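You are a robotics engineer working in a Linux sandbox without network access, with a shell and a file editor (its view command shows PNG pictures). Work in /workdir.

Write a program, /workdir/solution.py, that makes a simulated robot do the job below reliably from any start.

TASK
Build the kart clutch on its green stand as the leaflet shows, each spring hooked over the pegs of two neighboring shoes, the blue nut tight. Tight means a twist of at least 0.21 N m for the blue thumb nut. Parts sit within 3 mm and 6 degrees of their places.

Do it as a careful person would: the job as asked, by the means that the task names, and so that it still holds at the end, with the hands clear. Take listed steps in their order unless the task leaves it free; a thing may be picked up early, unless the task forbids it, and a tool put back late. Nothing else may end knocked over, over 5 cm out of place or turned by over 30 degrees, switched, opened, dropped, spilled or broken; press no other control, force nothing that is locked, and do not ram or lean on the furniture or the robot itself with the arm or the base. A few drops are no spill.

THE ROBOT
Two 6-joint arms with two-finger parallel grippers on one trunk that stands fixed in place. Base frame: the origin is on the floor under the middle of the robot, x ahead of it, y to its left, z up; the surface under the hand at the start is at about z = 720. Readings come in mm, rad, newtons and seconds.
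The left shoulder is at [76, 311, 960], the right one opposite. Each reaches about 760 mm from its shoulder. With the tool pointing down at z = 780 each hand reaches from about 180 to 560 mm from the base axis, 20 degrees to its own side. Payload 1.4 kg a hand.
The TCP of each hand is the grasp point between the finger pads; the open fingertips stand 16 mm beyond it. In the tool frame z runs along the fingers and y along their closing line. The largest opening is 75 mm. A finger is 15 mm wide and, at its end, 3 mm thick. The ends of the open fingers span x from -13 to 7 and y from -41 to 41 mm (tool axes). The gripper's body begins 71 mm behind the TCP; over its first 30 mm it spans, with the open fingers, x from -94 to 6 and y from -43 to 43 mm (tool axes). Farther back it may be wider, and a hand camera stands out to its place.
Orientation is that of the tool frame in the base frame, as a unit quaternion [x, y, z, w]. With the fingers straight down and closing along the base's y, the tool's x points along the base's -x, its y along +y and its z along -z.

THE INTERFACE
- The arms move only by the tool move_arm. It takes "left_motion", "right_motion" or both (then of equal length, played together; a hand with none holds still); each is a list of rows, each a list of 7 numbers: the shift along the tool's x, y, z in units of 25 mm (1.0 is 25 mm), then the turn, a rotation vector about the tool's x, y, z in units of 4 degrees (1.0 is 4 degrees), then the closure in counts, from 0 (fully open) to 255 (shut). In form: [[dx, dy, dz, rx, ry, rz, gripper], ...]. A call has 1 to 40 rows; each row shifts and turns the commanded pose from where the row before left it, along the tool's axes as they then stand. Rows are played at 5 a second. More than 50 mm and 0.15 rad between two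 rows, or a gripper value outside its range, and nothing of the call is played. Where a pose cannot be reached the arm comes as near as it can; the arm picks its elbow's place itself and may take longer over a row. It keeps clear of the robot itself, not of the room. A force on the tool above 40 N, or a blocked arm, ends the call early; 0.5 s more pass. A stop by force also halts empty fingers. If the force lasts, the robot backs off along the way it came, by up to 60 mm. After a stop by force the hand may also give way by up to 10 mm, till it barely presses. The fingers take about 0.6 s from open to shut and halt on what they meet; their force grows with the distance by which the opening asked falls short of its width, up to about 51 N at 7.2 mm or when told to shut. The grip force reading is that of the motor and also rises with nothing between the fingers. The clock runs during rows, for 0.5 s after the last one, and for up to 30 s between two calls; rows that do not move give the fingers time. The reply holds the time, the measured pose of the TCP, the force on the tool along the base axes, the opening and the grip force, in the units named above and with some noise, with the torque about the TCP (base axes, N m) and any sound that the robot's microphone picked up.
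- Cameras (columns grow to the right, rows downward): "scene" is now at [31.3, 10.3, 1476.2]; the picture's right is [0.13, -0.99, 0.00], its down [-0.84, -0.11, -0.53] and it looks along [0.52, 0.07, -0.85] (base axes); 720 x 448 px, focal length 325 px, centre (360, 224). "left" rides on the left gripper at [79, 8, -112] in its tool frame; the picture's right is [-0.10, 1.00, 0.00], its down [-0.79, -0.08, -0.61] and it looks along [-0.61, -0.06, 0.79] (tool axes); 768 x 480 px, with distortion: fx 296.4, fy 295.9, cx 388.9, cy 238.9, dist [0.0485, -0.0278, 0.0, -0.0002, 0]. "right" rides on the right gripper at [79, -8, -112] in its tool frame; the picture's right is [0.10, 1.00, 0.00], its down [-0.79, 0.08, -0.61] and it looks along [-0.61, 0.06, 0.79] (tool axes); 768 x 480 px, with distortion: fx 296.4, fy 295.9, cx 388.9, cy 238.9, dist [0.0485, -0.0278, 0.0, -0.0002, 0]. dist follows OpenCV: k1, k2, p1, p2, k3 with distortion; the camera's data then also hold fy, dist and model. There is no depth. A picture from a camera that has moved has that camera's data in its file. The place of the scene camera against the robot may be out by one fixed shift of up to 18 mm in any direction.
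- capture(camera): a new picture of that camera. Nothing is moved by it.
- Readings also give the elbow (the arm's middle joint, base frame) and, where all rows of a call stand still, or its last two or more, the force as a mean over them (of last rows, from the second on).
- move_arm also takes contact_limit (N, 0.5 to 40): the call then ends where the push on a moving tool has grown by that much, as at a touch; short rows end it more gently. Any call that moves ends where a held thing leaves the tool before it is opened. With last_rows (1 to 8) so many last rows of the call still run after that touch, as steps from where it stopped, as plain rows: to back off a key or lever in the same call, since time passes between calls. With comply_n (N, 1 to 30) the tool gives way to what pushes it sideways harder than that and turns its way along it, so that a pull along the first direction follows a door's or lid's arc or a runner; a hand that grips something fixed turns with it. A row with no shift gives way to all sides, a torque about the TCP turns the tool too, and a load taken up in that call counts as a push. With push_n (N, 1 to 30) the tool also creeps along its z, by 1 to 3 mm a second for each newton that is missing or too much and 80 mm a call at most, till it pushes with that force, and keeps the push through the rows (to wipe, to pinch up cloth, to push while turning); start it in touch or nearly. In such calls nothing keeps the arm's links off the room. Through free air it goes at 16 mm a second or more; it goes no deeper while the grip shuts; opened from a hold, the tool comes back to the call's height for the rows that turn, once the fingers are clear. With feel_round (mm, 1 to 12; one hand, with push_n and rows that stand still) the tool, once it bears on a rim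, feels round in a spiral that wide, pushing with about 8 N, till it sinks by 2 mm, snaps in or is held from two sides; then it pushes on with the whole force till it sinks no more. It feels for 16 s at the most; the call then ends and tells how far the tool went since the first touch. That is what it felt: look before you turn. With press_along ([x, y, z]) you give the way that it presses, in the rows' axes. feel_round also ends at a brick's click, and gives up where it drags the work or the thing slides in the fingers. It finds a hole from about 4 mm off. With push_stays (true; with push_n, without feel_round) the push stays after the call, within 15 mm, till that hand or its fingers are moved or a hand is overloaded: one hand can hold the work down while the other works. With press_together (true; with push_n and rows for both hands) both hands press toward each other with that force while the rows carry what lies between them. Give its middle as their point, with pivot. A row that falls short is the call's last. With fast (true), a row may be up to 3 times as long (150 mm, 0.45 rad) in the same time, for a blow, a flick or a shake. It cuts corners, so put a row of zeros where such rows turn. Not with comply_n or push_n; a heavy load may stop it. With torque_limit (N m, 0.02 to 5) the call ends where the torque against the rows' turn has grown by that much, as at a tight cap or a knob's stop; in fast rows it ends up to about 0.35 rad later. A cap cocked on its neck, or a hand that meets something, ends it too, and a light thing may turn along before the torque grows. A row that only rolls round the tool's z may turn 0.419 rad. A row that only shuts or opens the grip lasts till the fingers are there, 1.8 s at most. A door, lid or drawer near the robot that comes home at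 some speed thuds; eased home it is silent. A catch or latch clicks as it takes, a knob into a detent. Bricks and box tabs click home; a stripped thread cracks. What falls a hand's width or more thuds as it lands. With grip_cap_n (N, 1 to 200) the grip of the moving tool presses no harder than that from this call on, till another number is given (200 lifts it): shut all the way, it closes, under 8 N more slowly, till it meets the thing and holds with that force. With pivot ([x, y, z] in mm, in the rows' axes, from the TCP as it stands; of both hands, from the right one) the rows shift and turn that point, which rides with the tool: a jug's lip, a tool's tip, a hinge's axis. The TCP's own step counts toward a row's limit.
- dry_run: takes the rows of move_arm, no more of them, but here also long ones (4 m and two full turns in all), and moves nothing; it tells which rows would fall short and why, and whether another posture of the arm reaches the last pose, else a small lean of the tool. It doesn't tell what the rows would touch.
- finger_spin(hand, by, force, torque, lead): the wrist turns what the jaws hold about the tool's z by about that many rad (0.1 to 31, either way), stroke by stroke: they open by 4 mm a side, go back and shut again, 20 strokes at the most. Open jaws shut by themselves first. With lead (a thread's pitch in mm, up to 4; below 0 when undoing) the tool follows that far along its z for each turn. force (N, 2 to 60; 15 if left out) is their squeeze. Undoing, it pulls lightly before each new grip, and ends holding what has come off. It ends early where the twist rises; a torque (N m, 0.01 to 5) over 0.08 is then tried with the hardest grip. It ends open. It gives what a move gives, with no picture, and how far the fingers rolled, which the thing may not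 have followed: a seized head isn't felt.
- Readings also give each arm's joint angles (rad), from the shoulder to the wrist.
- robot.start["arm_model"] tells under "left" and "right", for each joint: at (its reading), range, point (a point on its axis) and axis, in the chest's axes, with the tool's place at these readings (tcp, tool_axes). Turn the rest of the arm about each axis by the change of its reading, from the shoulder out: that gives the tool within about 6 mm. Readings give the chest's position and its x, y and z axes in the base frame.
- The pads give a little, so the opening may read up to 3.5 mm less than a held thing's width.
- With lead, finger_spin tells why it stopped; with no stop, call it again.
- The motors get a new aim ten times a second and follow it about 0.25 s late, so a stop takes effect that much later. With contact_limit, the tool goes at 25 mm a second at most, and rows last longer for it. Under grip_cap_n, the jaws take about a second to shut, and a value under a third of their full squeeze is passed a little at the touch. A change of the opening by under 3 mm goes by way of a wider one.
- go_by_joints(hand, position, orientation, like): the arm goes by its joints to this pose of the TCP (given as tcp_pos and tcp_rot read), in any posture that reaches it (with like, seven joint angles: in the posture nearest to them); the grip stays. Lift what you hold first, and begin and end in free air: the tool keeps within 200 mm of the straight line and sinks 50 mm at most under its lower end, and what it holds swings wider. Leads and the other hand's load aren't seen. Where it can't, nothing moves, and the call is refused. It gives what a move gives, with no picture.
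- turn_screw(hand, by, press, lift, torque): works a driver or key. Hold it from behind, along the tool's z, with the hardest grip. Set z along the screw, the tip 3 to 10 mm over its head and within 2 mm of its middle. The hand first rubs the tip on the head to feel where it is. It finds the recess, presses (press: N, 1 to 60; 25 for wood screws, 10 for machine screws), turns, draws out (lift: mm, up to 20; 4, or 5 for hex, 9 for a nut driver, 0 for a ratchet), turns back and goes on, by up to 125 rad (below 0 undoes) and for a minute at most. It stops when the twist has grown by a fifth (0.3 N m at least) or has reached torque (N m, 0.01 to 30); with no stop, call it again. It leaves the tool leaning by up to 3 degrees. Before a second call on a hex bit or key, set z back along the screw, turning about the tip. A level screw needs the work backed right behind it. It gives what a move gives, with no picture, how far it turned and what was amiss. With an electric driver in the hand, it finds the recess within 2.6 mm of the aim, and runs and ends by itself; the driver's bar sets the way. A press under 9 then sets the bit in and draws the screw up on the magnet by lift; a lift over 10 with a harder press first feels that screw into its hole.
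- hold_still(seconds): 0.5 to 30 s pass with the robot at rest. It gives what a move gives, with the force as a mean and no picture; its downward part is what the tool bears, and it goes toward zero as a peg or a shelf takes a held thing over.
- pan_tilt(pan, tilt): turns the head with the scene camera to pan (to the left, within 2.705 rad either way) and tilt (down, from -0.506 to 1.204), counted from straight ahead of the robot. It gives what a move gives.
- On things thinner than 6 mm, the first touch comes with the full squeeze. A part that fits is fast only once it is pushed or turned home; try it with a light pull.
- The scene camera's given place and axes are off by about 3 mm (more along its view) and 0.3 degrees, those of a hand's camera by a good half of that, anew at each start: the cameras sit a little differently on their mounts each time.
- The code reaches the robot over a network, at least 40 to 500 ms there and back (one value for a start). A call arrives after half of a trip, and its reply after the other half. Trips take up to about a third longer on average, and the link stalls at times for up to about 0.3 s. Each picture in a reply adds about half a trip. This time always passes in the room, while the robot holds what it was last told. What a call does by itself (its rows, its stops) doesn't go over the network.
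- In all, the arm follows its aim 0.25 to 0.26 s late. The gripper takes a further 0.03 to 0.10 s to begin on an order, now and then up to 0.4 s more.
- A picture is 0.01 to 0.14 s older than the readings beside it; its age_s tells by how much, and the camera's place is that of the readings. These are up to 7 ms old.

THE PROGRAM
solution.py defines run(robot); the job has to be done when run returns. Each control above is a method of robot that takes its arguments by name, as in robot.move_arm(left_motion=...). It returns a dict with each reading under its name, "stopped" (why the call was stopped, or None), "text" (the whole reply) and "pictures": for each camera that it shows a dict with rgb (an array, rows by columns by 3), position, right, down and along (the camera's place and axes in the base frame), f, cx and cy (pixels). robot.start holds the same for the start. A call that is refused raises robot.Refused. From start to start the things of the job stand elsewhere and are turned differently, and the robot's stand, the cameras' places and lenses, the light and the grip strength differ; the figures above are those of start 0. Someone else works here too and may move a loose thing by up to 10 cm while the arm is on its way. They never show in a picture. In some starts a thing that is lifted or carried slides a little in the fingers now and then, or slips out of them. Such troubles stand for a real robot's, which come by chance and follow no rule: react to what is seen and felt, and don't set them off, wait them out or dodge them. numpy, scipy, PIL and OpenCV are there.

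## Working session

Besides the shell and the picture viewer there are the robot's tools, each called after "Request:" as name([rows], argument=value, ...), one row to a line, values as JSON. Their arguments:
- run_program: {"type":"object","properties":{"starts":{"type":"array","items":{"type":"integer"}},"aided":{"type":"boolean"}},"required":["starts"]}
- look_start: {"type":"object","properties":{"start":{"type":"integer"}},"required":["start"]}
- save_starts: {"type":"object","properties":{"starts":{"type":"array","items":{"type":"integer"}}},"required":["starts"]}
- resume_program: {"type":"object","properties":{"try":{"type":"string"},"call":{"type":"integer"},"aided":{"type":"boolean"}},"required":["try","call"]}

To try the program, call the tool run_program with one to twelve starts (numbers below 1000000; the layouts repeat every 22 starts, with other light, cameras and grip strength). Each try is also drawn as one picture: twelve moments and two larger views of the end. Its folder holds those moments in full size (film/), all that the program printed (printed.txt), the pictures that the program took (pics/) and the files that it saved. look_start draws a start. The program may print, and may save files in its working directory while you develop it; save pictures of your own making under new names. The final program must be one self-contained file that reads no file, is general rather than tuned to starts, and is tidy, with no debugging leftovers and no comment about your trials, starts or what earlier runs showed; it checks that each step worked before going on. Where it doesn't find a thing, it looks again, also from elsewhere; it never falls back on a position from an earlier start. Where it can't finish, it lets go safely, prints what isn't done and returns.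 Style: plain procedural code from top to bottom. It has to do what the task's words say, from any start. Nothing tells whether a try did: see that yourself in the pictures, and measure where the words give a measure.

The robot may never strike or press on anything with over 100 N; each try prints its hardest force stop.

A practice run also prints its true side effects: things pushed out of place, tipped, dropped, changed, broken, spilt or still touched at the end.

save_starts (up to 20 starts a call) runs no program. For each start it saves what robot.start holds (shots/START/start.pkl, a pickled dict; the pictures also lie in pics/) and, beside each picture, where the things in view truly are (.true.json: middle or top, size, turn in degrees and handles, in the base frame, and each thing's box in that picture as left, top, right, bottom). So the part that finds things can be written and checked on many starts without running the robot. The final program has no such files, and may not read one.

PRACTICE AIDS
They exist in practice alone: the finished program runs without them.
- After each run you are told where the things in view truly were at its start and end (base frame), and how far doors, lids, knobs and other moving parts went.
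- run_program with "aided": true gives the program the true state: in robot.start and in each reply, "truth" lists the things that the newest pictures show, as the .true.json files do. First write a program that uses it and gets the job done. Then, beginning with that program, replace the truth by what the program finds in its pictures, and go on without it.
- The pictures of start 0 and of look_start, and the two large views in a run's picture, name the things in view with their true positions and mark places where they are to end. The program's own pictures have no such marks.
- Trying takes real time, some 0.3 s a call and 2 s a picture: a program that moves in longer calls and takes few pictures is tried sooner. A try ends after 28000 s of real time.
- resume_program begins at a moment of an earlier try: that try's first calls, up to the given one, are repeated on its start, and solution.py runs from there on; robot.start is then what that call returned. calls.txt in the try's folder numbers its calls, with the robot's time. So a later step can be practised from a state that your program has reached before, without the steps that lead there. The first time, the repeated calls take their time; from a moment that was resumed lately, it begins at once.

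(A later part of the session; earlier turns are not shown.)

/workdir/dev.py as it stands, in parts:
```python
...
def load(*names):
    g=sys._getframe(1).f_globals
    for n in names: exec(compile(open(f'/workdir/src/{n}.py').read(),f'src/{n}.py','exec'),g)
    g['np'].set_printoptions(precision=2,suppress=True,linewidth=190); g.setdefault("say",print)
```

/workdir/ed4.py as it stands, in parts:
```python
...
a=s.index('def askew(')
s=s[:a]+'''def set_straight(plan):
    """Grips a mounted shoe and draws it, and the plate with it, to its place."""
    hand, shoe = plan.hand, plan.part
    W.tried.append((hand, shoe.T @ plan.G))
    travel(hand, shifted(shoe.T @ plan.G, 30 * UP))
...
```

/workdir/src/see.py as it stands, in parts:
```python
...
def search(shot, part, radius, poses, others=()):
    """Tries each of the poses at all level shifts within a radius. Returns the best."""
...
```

```bash
cd /workdir && cat > t89.py <<'EOF'
import pickle,cv2,numpy as np,re
T=[]
for s,ts,rx in ((117,(988,1067,1085,1101),'^weight'),(125,(870,1019,1036,1164),'^weight'),(129,(305,),'^spacer'),(124,(525,),'^shoe'),(116,(285,),'^shoe'),(126,(1973,1976,1980,1999,2006),'drum')):
    C,TI,L=pickle.load(open(f'runs/025_start{s}/dev.pkl','rb'))
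    for t0 in ts:
        c=[(abs(t-t0),i) for i,(t,l) in enumerate(L) if re.search(rx,l)]
        T.append(cv2.resize(cv2.imdecode(TI[min(c)[1]],1),(260,260),interpolation=cv2.INTER_AREA))
T+=[0*T[0]]*(-len(T)%6)
cv2.imwrite('v/a.png',np.vstack([np.hstack(T[i:i+6]) for i in range(0,len(T),6)]))
EOF
python3 t89.py; awk '$1>=1950 && $1<=2040' runs/025_start126/log.txt | grep -vE "TRUTH|stand" | cut -c1-140; grep STOP runs/025_start126/log.txt | cut -c1-200 | head -3
```

```text
1957   peck [0. 0.] [-1.07 -0.01  5.92] [-0.67 -0.3  -9.9 ]
1960   slid [-0.41 -0.01  0.21] 0
1965   seated 0.69 [ 0.04 -0.02  0.36] tilt 0.2
1965 # 795 drum
1965 pick drum [688.11  96.36 719.96] left w 41 tilt 57 way -45 cost 4.7
1973 SETBACK the drum is not where it was
1973 # 798 drum
1976 seek drum [688.88  95.43 720.06] True
1976 # 800 drum
1976 pick drum [688.88  95.43 720.06] left w 41 tilt 57 way -45 cost 7.7
1980 SETBACK the drum is not where it was
1980 # 802 drum
1983 seek drum [688.54  95.4  720.06] True
1983 # 804 drum
1983 pick drum [688.54  95.4  720.06] left w 41 tilt 57 way 15 cost 8.1
1997   down [-2.51 -1.95  3.05]
1999 SETBACK the drum is not where it was
1999 # 812 drum
2006 seek drum [686.67  97.76 719.85] True
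2006 # 815 drum
2006 pick drum [686.67  97.76 719.85] left w 41 tilt 57 way -45 cost 10.7
2018   down [ 1.35 -0.81  1.  ]
2020   grip 38.5 41 54.0 [ 1.4  -0.96  1.1 ]
2020   held 0.47 [-0.42  0.1   0.15] [0.01 0.26 0.22] least 0.30 FRESH
2023 # 824 drum
2023 relay drum 0.10075085294936183
2034   set down [1.43 1.65 0.23]
2039 # 830 drum
2039 pick drum [452.54 371.94 720.  ] left w 41 tilt 12 way -45 cost 1.1
1188 STOP right stopped in row 1 (right hand): the force on the tool passed its limit at 40 N (the readings are from after the stop); the commanded pose is now the measured one ['stops so far: 1, the 
2624 STOP left stopped in row 19 (left hand): the torque grew by the amount asked; the commanded pose is now the measured one ['stops so far: 1, the hardest at 40 N']
```

View /workdir/v/a.png

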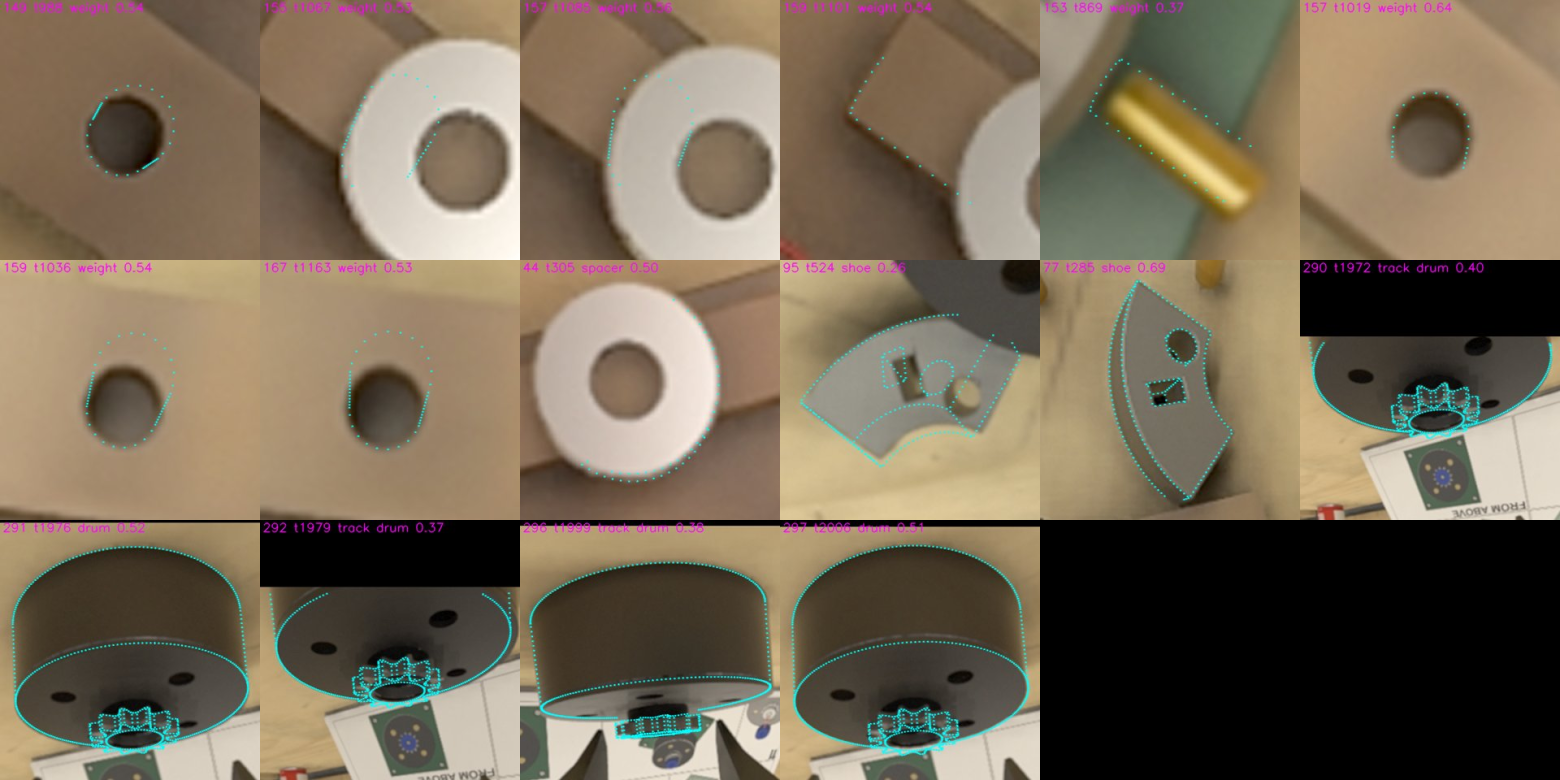

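```bash
cd /workdir && ls && wc -l src/*.py && cat mk.sh
```

```text
__pycache__
ba0.py
ba1.py
ba2.py
ba3.py
ba4.py
crop.py
dev.py
dims.py
dims2.py
e.py
ed1.py
ed2.py
ed3.py
ed4.py
ed5.py
ed6.py
ed7.py
ed8.py
fake.py
g
kin0.py
lg.py
meas.py
mk.sh
names.py
pics
plot.py
runs
shots
solution.py
src
src_016
src_018
src_023
start0
sub.py
t1.py
t10.py
t11.py
t12.py
t13.py
t14.py
t15.py
t16.py
t17.py
t18.py
t19.py
t2.py
t20.py
t21.py
t22.py
t3.py
t30.py
t31.py
t32.py
t33.py
t34.py
t35.py
t36.py
t37.py
t38.py
t39.py
t4.py
t40.py
t41.py
t42.py
t43.py
t44.py
t45.py
t46.py
t47.py
t48.py
t49.py
t5.py
t50.py
t51.py
t52.py
t53.py
t54.py
t55.py
t56.py
t57.py
t58.py
t59.py
t6.py
t60.py
t61.py
t62.py
t63.py
t64.py
t65.py
t66.py
t7.py
t70.py
t71.py
t72.py
t73.py
t74.py
t75.py
t76.py
t77.py
t78.py
t79.py
t8.py
t80.py
t81.py
t82.py
t83.py
t84.py
t85.py
t86.py
t87.py
t88.py
t89.py
t9.py
t90.py
t91.py
t92.py
tiles.pkl
tl.py
v
   223 src/act.py
   204 src/cal.py
    95 src/dbg.py
    22 src/e1.py
     7 src/e10.py
    33 src/e11.py
    26 src/e12.py
    20 src/e2.py
    14 src/e3.py
    30 src/e4.py
    21 src/e5.py
    59 src/e6.py
    18 src/e7.py
     8 src/e8.py
    21 src/e9.py
    88 src/find.py
   257 src/fix.py
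    33 src/hand.py
   134 src/job.py
   125 src/kin.py
   173 src/know.py
   240 src/mot.py
    77 src/nut.py
   257 src/plan.py
   180 src/see.py
    94 src/shape.py
    40 src/x1.py
    32 src/x2.py
    45 src/x3.py
    57 src/x4.py
    33 src/x_common.py
  2666 total
#!/usr/bin/env python3
# mk.sh [final] [stop=kind] [resume=run:call] [extra=file]
import sys,pickle,py_compile
opt=dict((a.split('=')+[''])[:2] for a in sys.argv[1:])
parts=[open(f'/workdir/src/{n}.py').read().strip('\n') for n in 'kin cal shape hand see find mot know plan act fix nut job'.split() if __import__('os').path.exists(f'/workdir/src/{n}.py')]
if 'extra' in opt: parts.append(open(f"/workdir/src/{opt['extra']}.py").read())
s='\n\n\n'.join(parts)+'\n'
if 'final' in opt:
    out=[]
    for l in s.split('\n'):
        if l.endswith('#D'): continue
        out.append(l[4:-len('  #U')] if l.endswith('  #U') else l)
    s='\n'.join(out)
else:
    s+='\n\n'+open('/workdir/src/dbg.py').read()+f"STOP_AT={opt.get('stop')!r}\n"
    if 'resume' in opt:
        r,c=opt['resume'].split(':');cks=pickle.load(open(f'/workdir/runs/{r}/dev.pkl','rb'))[0]
        s+='RESUME=%r\n'%[k for k in cks if pickle.loads(k)[0]==int(c)]
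open('/workdir/solution.py','w').write(s);py_compile.compile('/workdir/solution.py',doraise=True)
```

```bash
cd /workdir && cat src/know.py src/plan.py
```

```text
FOUND = 0.4
LEDGE = {"board": 16, "stand": 10, "plate": 4.8, "shoe": 16, "guard": 1.3, "drum": 35}
# How things can lie other than upright: turned by so many degrees about their x and y.
LYING = {"weight": [(0, 90)], "bush": [(0, 90)], "spring": [(45, 0), (-45, 0), (90, 0)], "shoe": [(0, -90), (0, 90), (0, -161)]}


def at_height(xy, z):
    return np.c_[xy, np.full(len(xy), z)]


def middle(part):
    return apply(part.T, [0, 0, part.shape.height / 2])


def upright(part):
    return part.T[2, 2] > 0.9


def without(things, *some):
    return [part for part in things if not any(part is other for other in some)]


def neighbours(part, within):
    return [other for other in without(W.things, part) if np.linalg.norm(middle(other)[:2] - middle(part)[:2]) < within + other.shape.radius]


def ground(xy):
    """The height of what a small thing would rest on at these places: the bench, the board with its ribs, the stand and what is on it."""
    heights = np.full(len(xy), TABLE)
    for base in [part for part in W.things if part.kind in ("board", "stand")] + W.built:
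        cell = np.clip(np.round((apply(inv(base.T), at_height(xy, TABLE))[:, :2] + base.shape.half) * 4).astype(int), 0, 8 * base.shape.half - 1)
        relief = np.minimum(base.shape.relief[cell[:, 1], cell[:, 0]], LEDGE.get(base.kind, 0))
        heights = np.where(relief > 0, np.maximum(heights, np.round(base.T[2, 3]) + relief), heights)
    return heights


def rests(kind):
    return [rot(np.radians([x, y, 0])) for x, y in [(0, 0)] + LYING.get(kind, [])]


def laid(kind, R, place):
    """The pose of a thing that is turned by R and rests with its middle over a point."""
    shape = SHAPES[kind]
    return pose(R, place - np.r_[R[:2, 2] * shape.height / 2, 0 if R[2, 2] > 0.9 else (shape.points @ R[2]).min()])


def stances(part, floor, close):
    """The poses in which a thing may rest at about its place, a list for each way to rest. Only a close look tells all of them apart."""
    centre, step, period = np.r_[middle(part)[:2], floor], min(0.2, 4 / part.shape.radius), KINDS[part.kind].period
    ways = [(np.eye(3), np.arange(0, period or step, step))]
    for R in rests(part.kind)[1:] if close or not period else ():
        ways += [(R, half + np.arange(0, math.pi, step)) for half in np.arange(0, period or math.pi, math.pi)]
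    return [[laid(part.kind, rot(UP * a) @ R, centre) for a in turns] for R, turns in ways]


def refit(shot, part, others, shift=3.0):
    """A resting thing's pose fitted to a picture, and how well that agrees."""
    spin = 0.1 if KINDS[part.kind].period or not upright(part) else 1e-4
    rock = 0.05 if part.kind == "shoe" and not upright(part) else 1e-3
    move, agree = fit(shot, [part], pose(None, middle(part)), [shift, shift, 0.1, rock, rock, spin], others)
    return move @ part.T, agree


def track(shot, part, radius):
    """Follows a thing whose way of resting is known to where a picture shows it. Tells how well that agrees: 0 if it is out of sight."""
    others = neighbours(part, part.shape.radius + 40)
    T, agree = refit(shot, thing(part.kind, search(shot, part, radius, [part.T], others) if radius else part.T), others)
    show(shot, [thing(part.kind, T)], others, "track %s %.2f" % (part.kind, agree))  #D
    if agree > FOUND:
        part.T = T
    return agree


def locate(shots, part, radius, close=False):
    """Finds out how a thing rests near its place: it is sought in the first picture and checked in the others."""
    others = neighbours(part, part.shape.radius + 40)
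    small, centre = part.shape.radius < 35, middle(part)[:2]
    floors = np.unique(ground(np.vstack([arc(radius + 5, centre), arc(radius / 2, centre), centre]))) if small else [TABLE]
    best = (part.T, 0.0)
    for floor in floors:
        for poses in stances(part, floor, close):
            found = thing(part.kind, search(shots[0], thing(part.kind, poses[0]), radius, poses, others))
            found.T, agree = refit(shots[0], found, others)
            agree = np.mean([agree] + [refit(shot, found, others, 2.0)[1] for shot in shots[1:]]) * (1 if upright(found) else 0.9)
            points = apply(found.T, part.shape.points)
            foot = points[points[:, 2] < points[:, 2].min() + 1, :2]
            if small and ground(np.vstack([foot, foot.mean(0)])).max() != floor:
                agree *= 0.7
            if any(other.sure and other.kind == part.kind and np.linalg.norm(middle(other) - middle(found)) < 6 for other in others):
                continue
            if agree > best[1]:
                best = (found.T, agree)
    show(shots[0], [thing(part.kind, best[0])], others, "%s %.2f" % (part.kind, best[1]))  #D
    part.sure = best[1] > (0.5 if close else 0.36)
    if part.sure:
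        part.T = best[0]


def flat_side(shot, part):
    """For each quarter turn of the stand or the plate, how well the picture agrees with the flat of its shaft or bore."""
    scores = []
    for a in QUARTERS:
        trial = thing(part.kind, part.T @ turn(a))
        points, along, at = visible_edges(shot, [trial])
        top = (part.shape.owner[at] == 2) & (part.shape.points[at, 2] == part.shape.prisms[2].high)
        agree = 0.0
        if top.sum() > 15:
            agree = align(shot, lambda move: (points[top], along[top]), pose(None, points[top].mean(0)), [0.4, 0.4, 0.3, 1e-3, 1e-3, 0.01], 1.2)[1]
        scores.append(agree)
        show(shot, [trial], (), "flat %.2f" % agree, around=part.shape.prisms[2].high)  #D
    return np.array(scores)


def rolled(T, angle):
    """A spring's pose, rolled about its own axis."""
    return T @ pose(rot([angle, 0, 0]), 3.7 * UP) @ pose(None, -3.7 * UP)


def roll(shot, T):
    """By how many eighths of a turn a spring is rolled from a pose, judged by the shape of its eyes in a picture."""
    rolls = np.radians(np.arange(-90, 90, 5))
    red, scores = tint(shot.soft, 1), np.zeros(len(rolls))
    coil = project(shot, apply(T, [(x, y, z) for x in (-12.5, 12.5) for y, z in arc(4, (0, 3.7))]))
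    free = cv2.fillConvexPoly(shot.free.copy(), cv2.convexHull(np.round(coil).astype(np.int32)), 0)
    for x in (-EYE, EYE):
        centre = apply(T, [[x, 0, 3.7]])
        scale = shot.K[0, 0] / apply(inv(shot.C), centre)[0, 2]
        uv = project(shot, centre) + np.argwhere(disc(5.5 * scale)) - math.ceil(5.5 * scale)
        uv = uv[sample(free, uv) > 0]
        if len(uv) > 30:
            patches = sample(red, uv + np.argwhere(np.ones((7, 7)))[:, None] - 3)
            eyes = [project(shot, apply(rolled(T, a), at_height(3.25 / 20 * arc(20) + [x, 0], 3.7))) for a in rolls]
            wires = ramp(np.array([cdist(uv, eye).min(1) for eye in eyes]), 0.7 * scale + 1.2, 0.7 * scale - 1.2)
            wires -= wires.mean(1, keepdims=True)
            scores += (wires @ patches.T).max(1) / (np.linalg.norm(wires, axis=1) + 1e-6)
    say("  roll %.0f %.3f" % (math.degrees(rolls[scores.argmax()]), scores.max() / (1e-9 + scores[len(rolls) // 2])), [x["tilt"] for x in DEV.truth or [] if "spring" in x["name"]])  #D
    return round(rolls[scores.argmax()] * 4 / math.pi) if scores.max() > 1.025 * scores[len(rolls) // 2] else 0


def best_views(shots, part):
    """The picture that shows a thing whole and largest, and the best one from another side."""
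    def worth(shot):
        uv = np.round(project(shot, at_height(arc(part.shape.radius + 20, middle(part)[:2]), TABLE + 10))).astype(int)
        seen = shot.free[np.clip(uv[:, 1], 0, 479), np.clip(uv[:, 0], 0, 767)].mean() * ~hidden(at_height([middle(part)[:2]], TABLE + 18), shot.C[:3, 3], tall)[0]
        offset = shot.C[:3, 3] - middle(part)
        return seen ** 3 * offset[2] / (offset @ offset)

    tall = [other for other in neighbours(part, 60) if other.shape.height > 30]
    worths = np.array([worth(shot) for shot in shots])
    first, *rest = [shots[k] for k in np.argsort(-worths) if worths[k] >= 0.3 * worths.max()]
    way = unit(first.C[:3, 3] - middle(part))
    return [first] + [shot for shot in rest if unit(shot.C[:3, 3] - middle(part)) @ way < 0.9][:1]


def first_look(shots, scene):
    """Finds all things in the scene picture, measures them in the hands' pictures, and lines the scene camera up with these."""
    wanted = {name: sort.count for name, sort in KINDS.items()}
    W.things, pairs = spot(scene, wanted, [])[0], []
    for part in W.things:
        if part.kind in ("stand", "drum", "plate", "guard", "nut", "spacer"):
            rough = middle(part)[:2]
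            locate(best_views(shots, part)[:1], part, 45)
            pairs += [(rough, middle(part)[:2])] * bool(part.sure)
    A = cv2.estimateAffinePartial2D(*np.float32(pairs).transpose(1, 0, 2).copy(), ransacReprojThreshold=8)[0] if len(pairs) > 2 else None
    if A is not None:
        eye = scene.C[:3, 3]
        target = np.r_[A @ np.r_[eye[:2], 1], TABLE + (eye[2] - TABLE) * math.hypot(*A[:, 0])]
        W.head = turn(heading(A[:, 0]), target) @ pose(None, -eye)
        scene.C = W.head @ scene.C
        say("head", target - eye, math.degrees(heading(A[:, 0])), [round(float(np.linalg.norm(A @ np.r_[a, 1] - b)), 1) for a, b in pairs])  #D
    W.things, W.bench = spot(scene, wanted, [])
    for part in W.things:
        locate(best_views(shots, part), part, 30 if part.kind == "board" else 12)
TILTS = np.radians([0, 12, -12, 24, -24, 36, -30, 45, 51, 57])
AROUND = np.radians(np.arange(0, 360, 15))
ALONG = np.radians([0, 180])
RELAY_COST = 3.0


def hold(at, floor, width, gape, ways=AROUND, touch=True, cost=0.0, final=True, steepest=1.0):
    """A way to hold a part: where, how high the fingertips are, its width there, and how much wider the fingers come down.
    touch: the fingertips rest on something. final: it can be mounted like this. steepest: how far the hand may lean."""
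    return SimpleNamespace(at=at, floor=floor, width=width, gape=gape, ways=ways, touch=touch, cost=cost, final=final, steepest=steepest)


HOLDS = {
    "spacer": [hold((0, 0), 0, 29.6, 12)],
    "plate": [hold((0, 0), 4.8, 27.2, 11)],
    "shoe": [hold((PEG[0], 0), 16, 30.4, 10, ALONG, steepest=0.9), hold((0, 0), 3, 25.6, 14, ALONG + math.pi / 2, touch=False, final=False),
             hold(PEG, 16, 2.7, 10, cost=4, final=False), hold(PEG * [1, -1], 16, 2.7, 10, cost=4, final=False)],
    "weight": [hold((0, 0), 14, 8.8, 14, touch=False)],
    "spring": [hold((x, 0), 0, 7.1, 11, ALONG, cost=abs(x) / 10) for x in (0, -4, 4)]
    + [hold((0, 0), floor, 45.5, 10, ALONG + math.pi / 2, touch=not floor, cost=5, final=False) for floor in (-2, 0)],
    "bush": [hold((0, 0), 22, 24.7, 16, touch=False)],
    "guard": [hold((0, 0), 1.3, 32.6, 14)],
    "drum": [hold((0, 0), 37.5, 41, 14, AROUND[::2] + math.pi / 12, touch=False)],
    "washer": [hold((0, 0), -3, 29.4, 12, touch=False), hold((0, 0), 0, 29.4, 12, cost=1)],
    "nut": [hold((0, 0), 5, 31.8, 14, touch=False)],
}
# After these steps the shoes are set square: how they can be held then, and what share of their tolerance is left uncorrected.
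SQUARING = {"weight": ([hold((PEG[0] + x, 0), 16, 30.4, 10, ALONG, cost=x / 4) for x in (2, 4)], 0.5),
            "spring": ([hold((0, 0), 11, 25.6, 7, ALONG + math.pi / 2, touch=False)], 0.7)}


def stance(part):
    """The level frame in which a thing's holds are given."""
    if upright(part):
        return part.T
    along = part.T[:3, 0] if part.kind == "spring" else np.cross(part.T[:3, 1], UP)
    return turn(heading(along), np.r_[middle(part)[:2], apply(part.T, part.shape.points)[:, 2].min()])


def lying_holds(part):
    """Holds on a thing that is not upright. Tilting the hand turns it about the line on which the fingers close."""
    if part.kind == "spring":
        return [hold((0, 0), 0, 45.5, 10, ALONG + math.pi / 2, final=False), hold((0, 0), 0, 7.1, 11, ALONG, cost=3, final=False)]
    if part.kind == "shoe":
        x, _, z = apply(inv(stance(part)) @ part.T, [0.75, 0, 8])
        return [hold((x, 0), z - 8, 63.2, 11, ALONG, touch=False, final=False)]
    x, floor, width = (6, 0, 8.8) if part.kind == "weight" else (8, 5, 24.7)
    return [hold((side * x, 0), floor, width, 12, [way], touch=not floor, final=False) for side, way in zip((-1, 1), ALONG)]


def facing(part, T):
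    """A thing's pose for a tool at T: one that is alike both ways up has its top toward the hand."""
    if part.kind == "shoe" or part.T[:3, 2] @ T[:3, 2] < 0:
        return part.T
    return part.T @ pose(rot([math.pi, 0, 0]), [0, 0, part.shape.height])


def slant(R):
    return math.acos(min(R[2, 2], 1))


def put_downs(kind, R, grasp):
    """The turns in which a thing that lay turned by R can be set down from a grasp: as it lay, or more nearly upright."""
    ups = [(rest, rest[2] @ grasp[:3, :3]) for rest in rests(kind) if slant(rest) < slant(R) - 0.3]
    return [R] + [rest for rest, (x, y, z) in ups if abs(y) < 0.2 and -0.7 < math.atan2(-x, -z) < 1.0]


def grip_pose(grip, way, tilt):
    R = tool_axes(way, tilt)
    x = np.clip(6.5 * math.tan(tilt), -4, 5)
    return pose(R, np.r_[grip.at, grip.floor + abs(math.sin(tilt)) * (6 - abs(x))] - R @ (TIP + [x, 0, 0]))


def strain(hand, T, spare=1.0):
    """How awkward a pose, and the way up from it, are for an arm. spare: how much of the usual reserve has to be left."""
    cost = 0.0
    for rise in (0, 90):
        q = ik(hand, shifted(T, rise * UP - W.model[hand][6:9]))
        room = margin(None if q is None else q - W.model[hand][:6])
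        if room < 0.04 * spare or not rise and T[0, 3] < 400 and (too_near(T, 9 + 4 * spare) or too_near(fk(hand, q - W.model[hand][:6]), 22 + 4 * spare)):
            return math.inf
        stretch = 0 if rise else 16 * max(0, 1.2 - q[2]) ** 2
        cost = max(cost, 0.06 / max(room, 0.04) + 0.15 * q[5] ** 2 + 0.1 * q[0] ** 2 + 0.3 * (q[4] - math.pi / 2) ** 2 + stretch)
    return cost


def leaning(kind, tilt):
    """What speaks against mounting a part with the hand leaning: a heavy one swings in the fingers."""
    return (tilt / 0.6) ** 2 * (1 + 8 * KINDS[kind].mass) + (tilt / 0.7) ** 4


def cloud_near(at, things):
    """Points of the things that a hand working at a place could touch."""
    points = np.vstack([apply(part.T, part.shape.cloud) for part in things] + [np.zeros((0, 3))])
    away = np.linalg.norm(points[:, :2] - at[:2], axis=1)
    return points[(away < 190) & (points[:, 2] > at[2] - 30)]


def crowding(T, opening, cloud, spare=1.0):
    if clearance(shifted(T, 2.5 * UP), opening, cloud) < 2.5 * spare - 1.5:
        return math.inf
    return 3 * max(0, 1 - clearance(shifted(T, 7 * UP), opening, cloud) / 6) ** 2


def mounting(hand, grip, G, seats, spare=1.0):
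    """The easiest way to bring a part to one of the seats, held with the tool at G: cost, seat, its turn there, and the drop at the end."""
    best = SimpleNamespace(cost=math.inf)
    for seat in seats:
        for a in seat.step.turns - (heading(G[:, 1]) if len(seat.step.turns) > 2 else 0):
            T = seat.T @ turn(a) @ G
            cost = strain(hand, T, spare)
            for drop in seat.step.drops if cost < best.cost else ():
                total = cost + 0.15 * drop + crowding(shifted(T, drop * UP), grip.width + 4, seat.cloud, spare)
                if total < best.cost:
                    eye = apply(T, W.mount[hand][:3, 3]) + seat.step.depth * UP
                    total += 6 * max(0, math.acos(unit(eye - seat.T[:3, 3])[2]) - 0.6) * seat.step.aside
                    total += 2 * hidden(at_height(arc(5, seat.T[:2, 3]), seat.T[2, 3] + seat.step.depth + 3), eye, W.built[:1]).mean() * seat.step.aside
                if total < best.cost:
                    best = SimpleNamespace(cost=total, hand=hand, step=seat.step, place=seat.place, turn=a, drop=drop)
    return best


def doubts(hand, part, T):
    """What speaks against taking a thing with the tool at T: it is hard to see from there, or that has failed before."""
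    eye = apply(shifted(T, 30 * UP), W.mount[hand][:3, 3])
    covered = hidden(apply(part.T, part.shape.cloud[::8]) + UP, eye, neighbours(part, 60)).mean()
    alike = [other == hand and np.linalg.norm(P[:3, 3] - T[:3, 3]) < 20 and np.trace(P[:3, :3].T @ T[:3, :3]) > 2.85 for other, P in W.tried]
    return 6 * covered ** 2 + 3 * sum(alike)


def taking(part, seats, memo, bound=math.inf, holds=None):
    """The easiest way to take a thing: so that it can be mounted at once, or, with no seats given, just to shift it."""
    best = SimpleNamespace(cost=bound, hand=None)
    frame = stance(part)
    own = apply(part.T, part.shape.cloud)
    cloud = np.vstack([own, cloud_near(frame[:3, 3], [other for other in W.things if other is not part])])
    for k, grip in enumerate(holds or (HOLDS[part.kind] if upright(part) else lying_holds(part))):
        for tilt, hand, way in itertools.product(TILTS[TILTS < grip.steepest], SIDE, grip.ways) if grip.final or not seats else ():
            cost = grip.cost + (leaning(part.kind, tilt) if seats else (tilt / 0.8) ** 2) + 3 * (part.kind == "weight" and tilt < 0)
            key = (hand, k, tilt, way * (not seats or len(seats[0].step.turns) <= 2))
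            if cost + memo.get(key, 0) >= best.cost:
                continue
            G = grip_pose(grip, way, tilt)
            cost += strain(hand, frame @ G)
            if not upright(part):
                lay = facing(part, frame @ G)
                cost += 2.6 * min(map(slant, put_downs(part.kind, lay[:3, :3], inv(lay) @ frame @ G)))
            if seats and cost < best.cost:
                if key not in memo:
                    memo[key] = mounting(hand, grip, G, seats).cost
                cost += memo[key]
            if cost < best.cost:
                cost += crowding(frame @ G, grip.width + grip.gape, cloud)
            if cost < best.cost:
                cost += doubts(hand, part, frame @ G)
            if cost < best.cost and clearance(shifted(frame @ G, 2.5 * UP), grip.width + 4, own) > 0.5:
                best = SimpleNamespace(cost=cost, hand=hand, part=part, grip=grip, G=G, tilt=tilt, direct=bool(seats))
    return best


def choose(parts, seats):
    """Which of the parts to take next, and how."""
    memo, best = {}, SimpleNamespace(cost=math.inf, hand=None)
    for part in parts:
        plan = taking(part, seats, memo, best.cost)
        best = plan if plan.hand else best
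    for part in parts:
        plan = taking(part, [], {}, best.cost - RELAY_COST - 2 * W.relays)
        if plan.hand:
            plan.cost += RELAY_COST + 2 * W.relays
            best = plan
    return best


def free_places(hand, part):
    """Some clear places on the bench, handy for this arm and for the stand."""
    places = W.bench[:, :2]
    room = np.full(len(places), 200.0)
    for other in W.things:
        edge = apply(other.T, other.shape.cloud[::4])[:, :2]
        room = np.minimum(room, cdist(places, edge).min(1) - 0.3 * other.shape.height)
    chosen = []
    for hands in ([hand], SIDE, [hand], SIDE, [hand], SIDE):
        cost = sum(((np.linalg.norm(places - [60, 300 * SIDE[h]], axis=1) - 390) / 100) ** 2 for h in {hand, *hands})
        cost += (ramp(room - part.shape.radius, 70, 10) * 2) ** 2 + np.linalg.norm(places - W.built[0].T[:2, 3], axis=1) / 300
        cost[(room < part.shape.radius + 8) | (cdist(places, chosen + [[0, 0]]).min(1) < 50)] = math.inf
        if cost.min() < math.inf:
            chosen.append(places[cost.argmin()])
    return chosen


def relay(hand, seats):
    """Where to set the held part down so that it is easy to mount from there: the tool's pose. One that lay on its side is turned up."""
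    arm = W.arm[hand]
    part, memo, best = arm.held, {}, (math.inf, None)
    for place, R in itertools.product(free_places(hand, part), put_downs(part.kind, arm.lay, arm.grasp)):
        cloud = cloud_near(np.r_[place, TABLE], W.things)
        options = []
        for azimuth in AROUND[::2]:
            rested = thing(part.kind, laid(part.kind, rot(UP * (azimuth - heading(R @ arm.grasp[:3, 1]))) @ R, np.r_[place, TABLE]))
            T = rested.T @ arm.grasp
            T = shifted(T, max(0, -clearance(T, arm.hold.width + 10, cloud[:0])) * UP)
            options.append((strain(hand, T) + crowding(T, arm.hold.width + 10, cloud), azimuth, T, rested))
        for cost, _, T, rested in sorted(options)[:1 if upright(rested) and not KINDS[part.kind].period else None]:
            if cost < best[0]:
                cost += taking(rested, seats, memo, min(20, best[0] - cost)).cost if upright(rested) else 20 + 7 * slant(R) + taking(rested, [], {}, 20).cost
            if cost < best[0] - 1e-6:
                best = (cost, T)
    if best[1] is None:
        raise Setback("there is no place to put the %s" % part.kind)
    return best[1]


def step(name, places, turns, depth, drops=(0,), aside=False, press=6.0, gape=5.0, clear=0.52):
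    """One step of the leaflet: the part's places on the stand, the turns in which it fits, how deep it goes on, and how far it may be let fall.
    aside: its seats lie beside the shaft. press: how far below the seat the hand aims. gape: how much the fingers open to let go.
    clear: how well a picture has to agree with the part on its seat."""
    return SimpleNamespace(kind=name, places=places, turns=np.array(turns), depth=depth, drops=drops, aside=aside, press=press, gape=gape, clear=clear)


# Tightening the nut drags the plate a little clockwise, so it is set as much the other way.
SPOKES = np.array(QUARTERS) + math.radians(2.8)
STEPS = [
    step("spacer", [turn(0, (0, 0, 30))], AROUND, 63.7, (1, 5, 9, 14)),
    step("plate", [turn(SPOKES[0], (0, 0, 38))], [0], 56),
    step("shoe", [turn(a) @ turn(0, (LUG, 0, 43)) for a in SPOKES], [0], 12.5, aside=True),
    step("weight", [turn(a) @ turn(0, (LUG + POCKET[0], POCKET[1], 43)) for a in SPOKES], AROUND, 15, (3, 6, 9), aside=True),
    step("spring", [turn(a + math.pi / 4) @ turn(math.pi / 2, (38.2, 0, 59)) for a in SPOKES], ALONG, 3.3, aside=True, press=3.5, clear=0.5),
    step("bush", [turn(0, (0, 0, 55))], AROUND, 38.3, clear=0.6),
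    step("guard", [turn(0, (0, 0, 68))], AROUND, 26.8),
    step("drum", [turn(0, (0, 0, 45))], AROUND, 16.5, clear=0.42),
    step("washer", [turn(0, (0, 0, 95))], AROUND, 12, (0, 3.5), gape=20, clear=0.56),
    step("nut", [turn(0, (0, 0, 97))], AROUND, 10.5, clear=0.58),
]
STEP = {this.kind: this for this in STEPS}


def seat_pose(this, k):
    """Where the part of a step belongs, by what is known of the parts that carry it."""
    T = W.built[0].T @ this.places[k]
    shoes = {part.place: part.T for part in W.built if part.kind == "shoe"}
    if this.kind == "weight":
        return shoes[k] @ turn(0, (*POCKET, 0))
    if this.kind == "spring":
        a, b = apply(shoes[k], [*PEG, 16]), apply(shoes[(k + 1) % 4], [*PEG * [1, -1], 16])
        return turn(heading(b - a), (a + b) / 2)
    if this.kind == "shoe":
        return next(part.T for part in W.built if part.kind == "plate") @ inv(STEP["plate"].places[0]) @ this.places[k]
    return T


def open_seats(this):
    taken = [part.place for part in W.built if part.kind == this.kind]
    seats = [SimpleNamespace(step=this, place=k, T=seat_pose(this, k)) for k in range(len(this.places)) if k not in taken]
    for seat in seats:
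        seat.cloud = cloud_near(seat.T[:3, 3] + (HOLDS[this.kind][0].floor + 20) * UP, W.things)
    return seats
```

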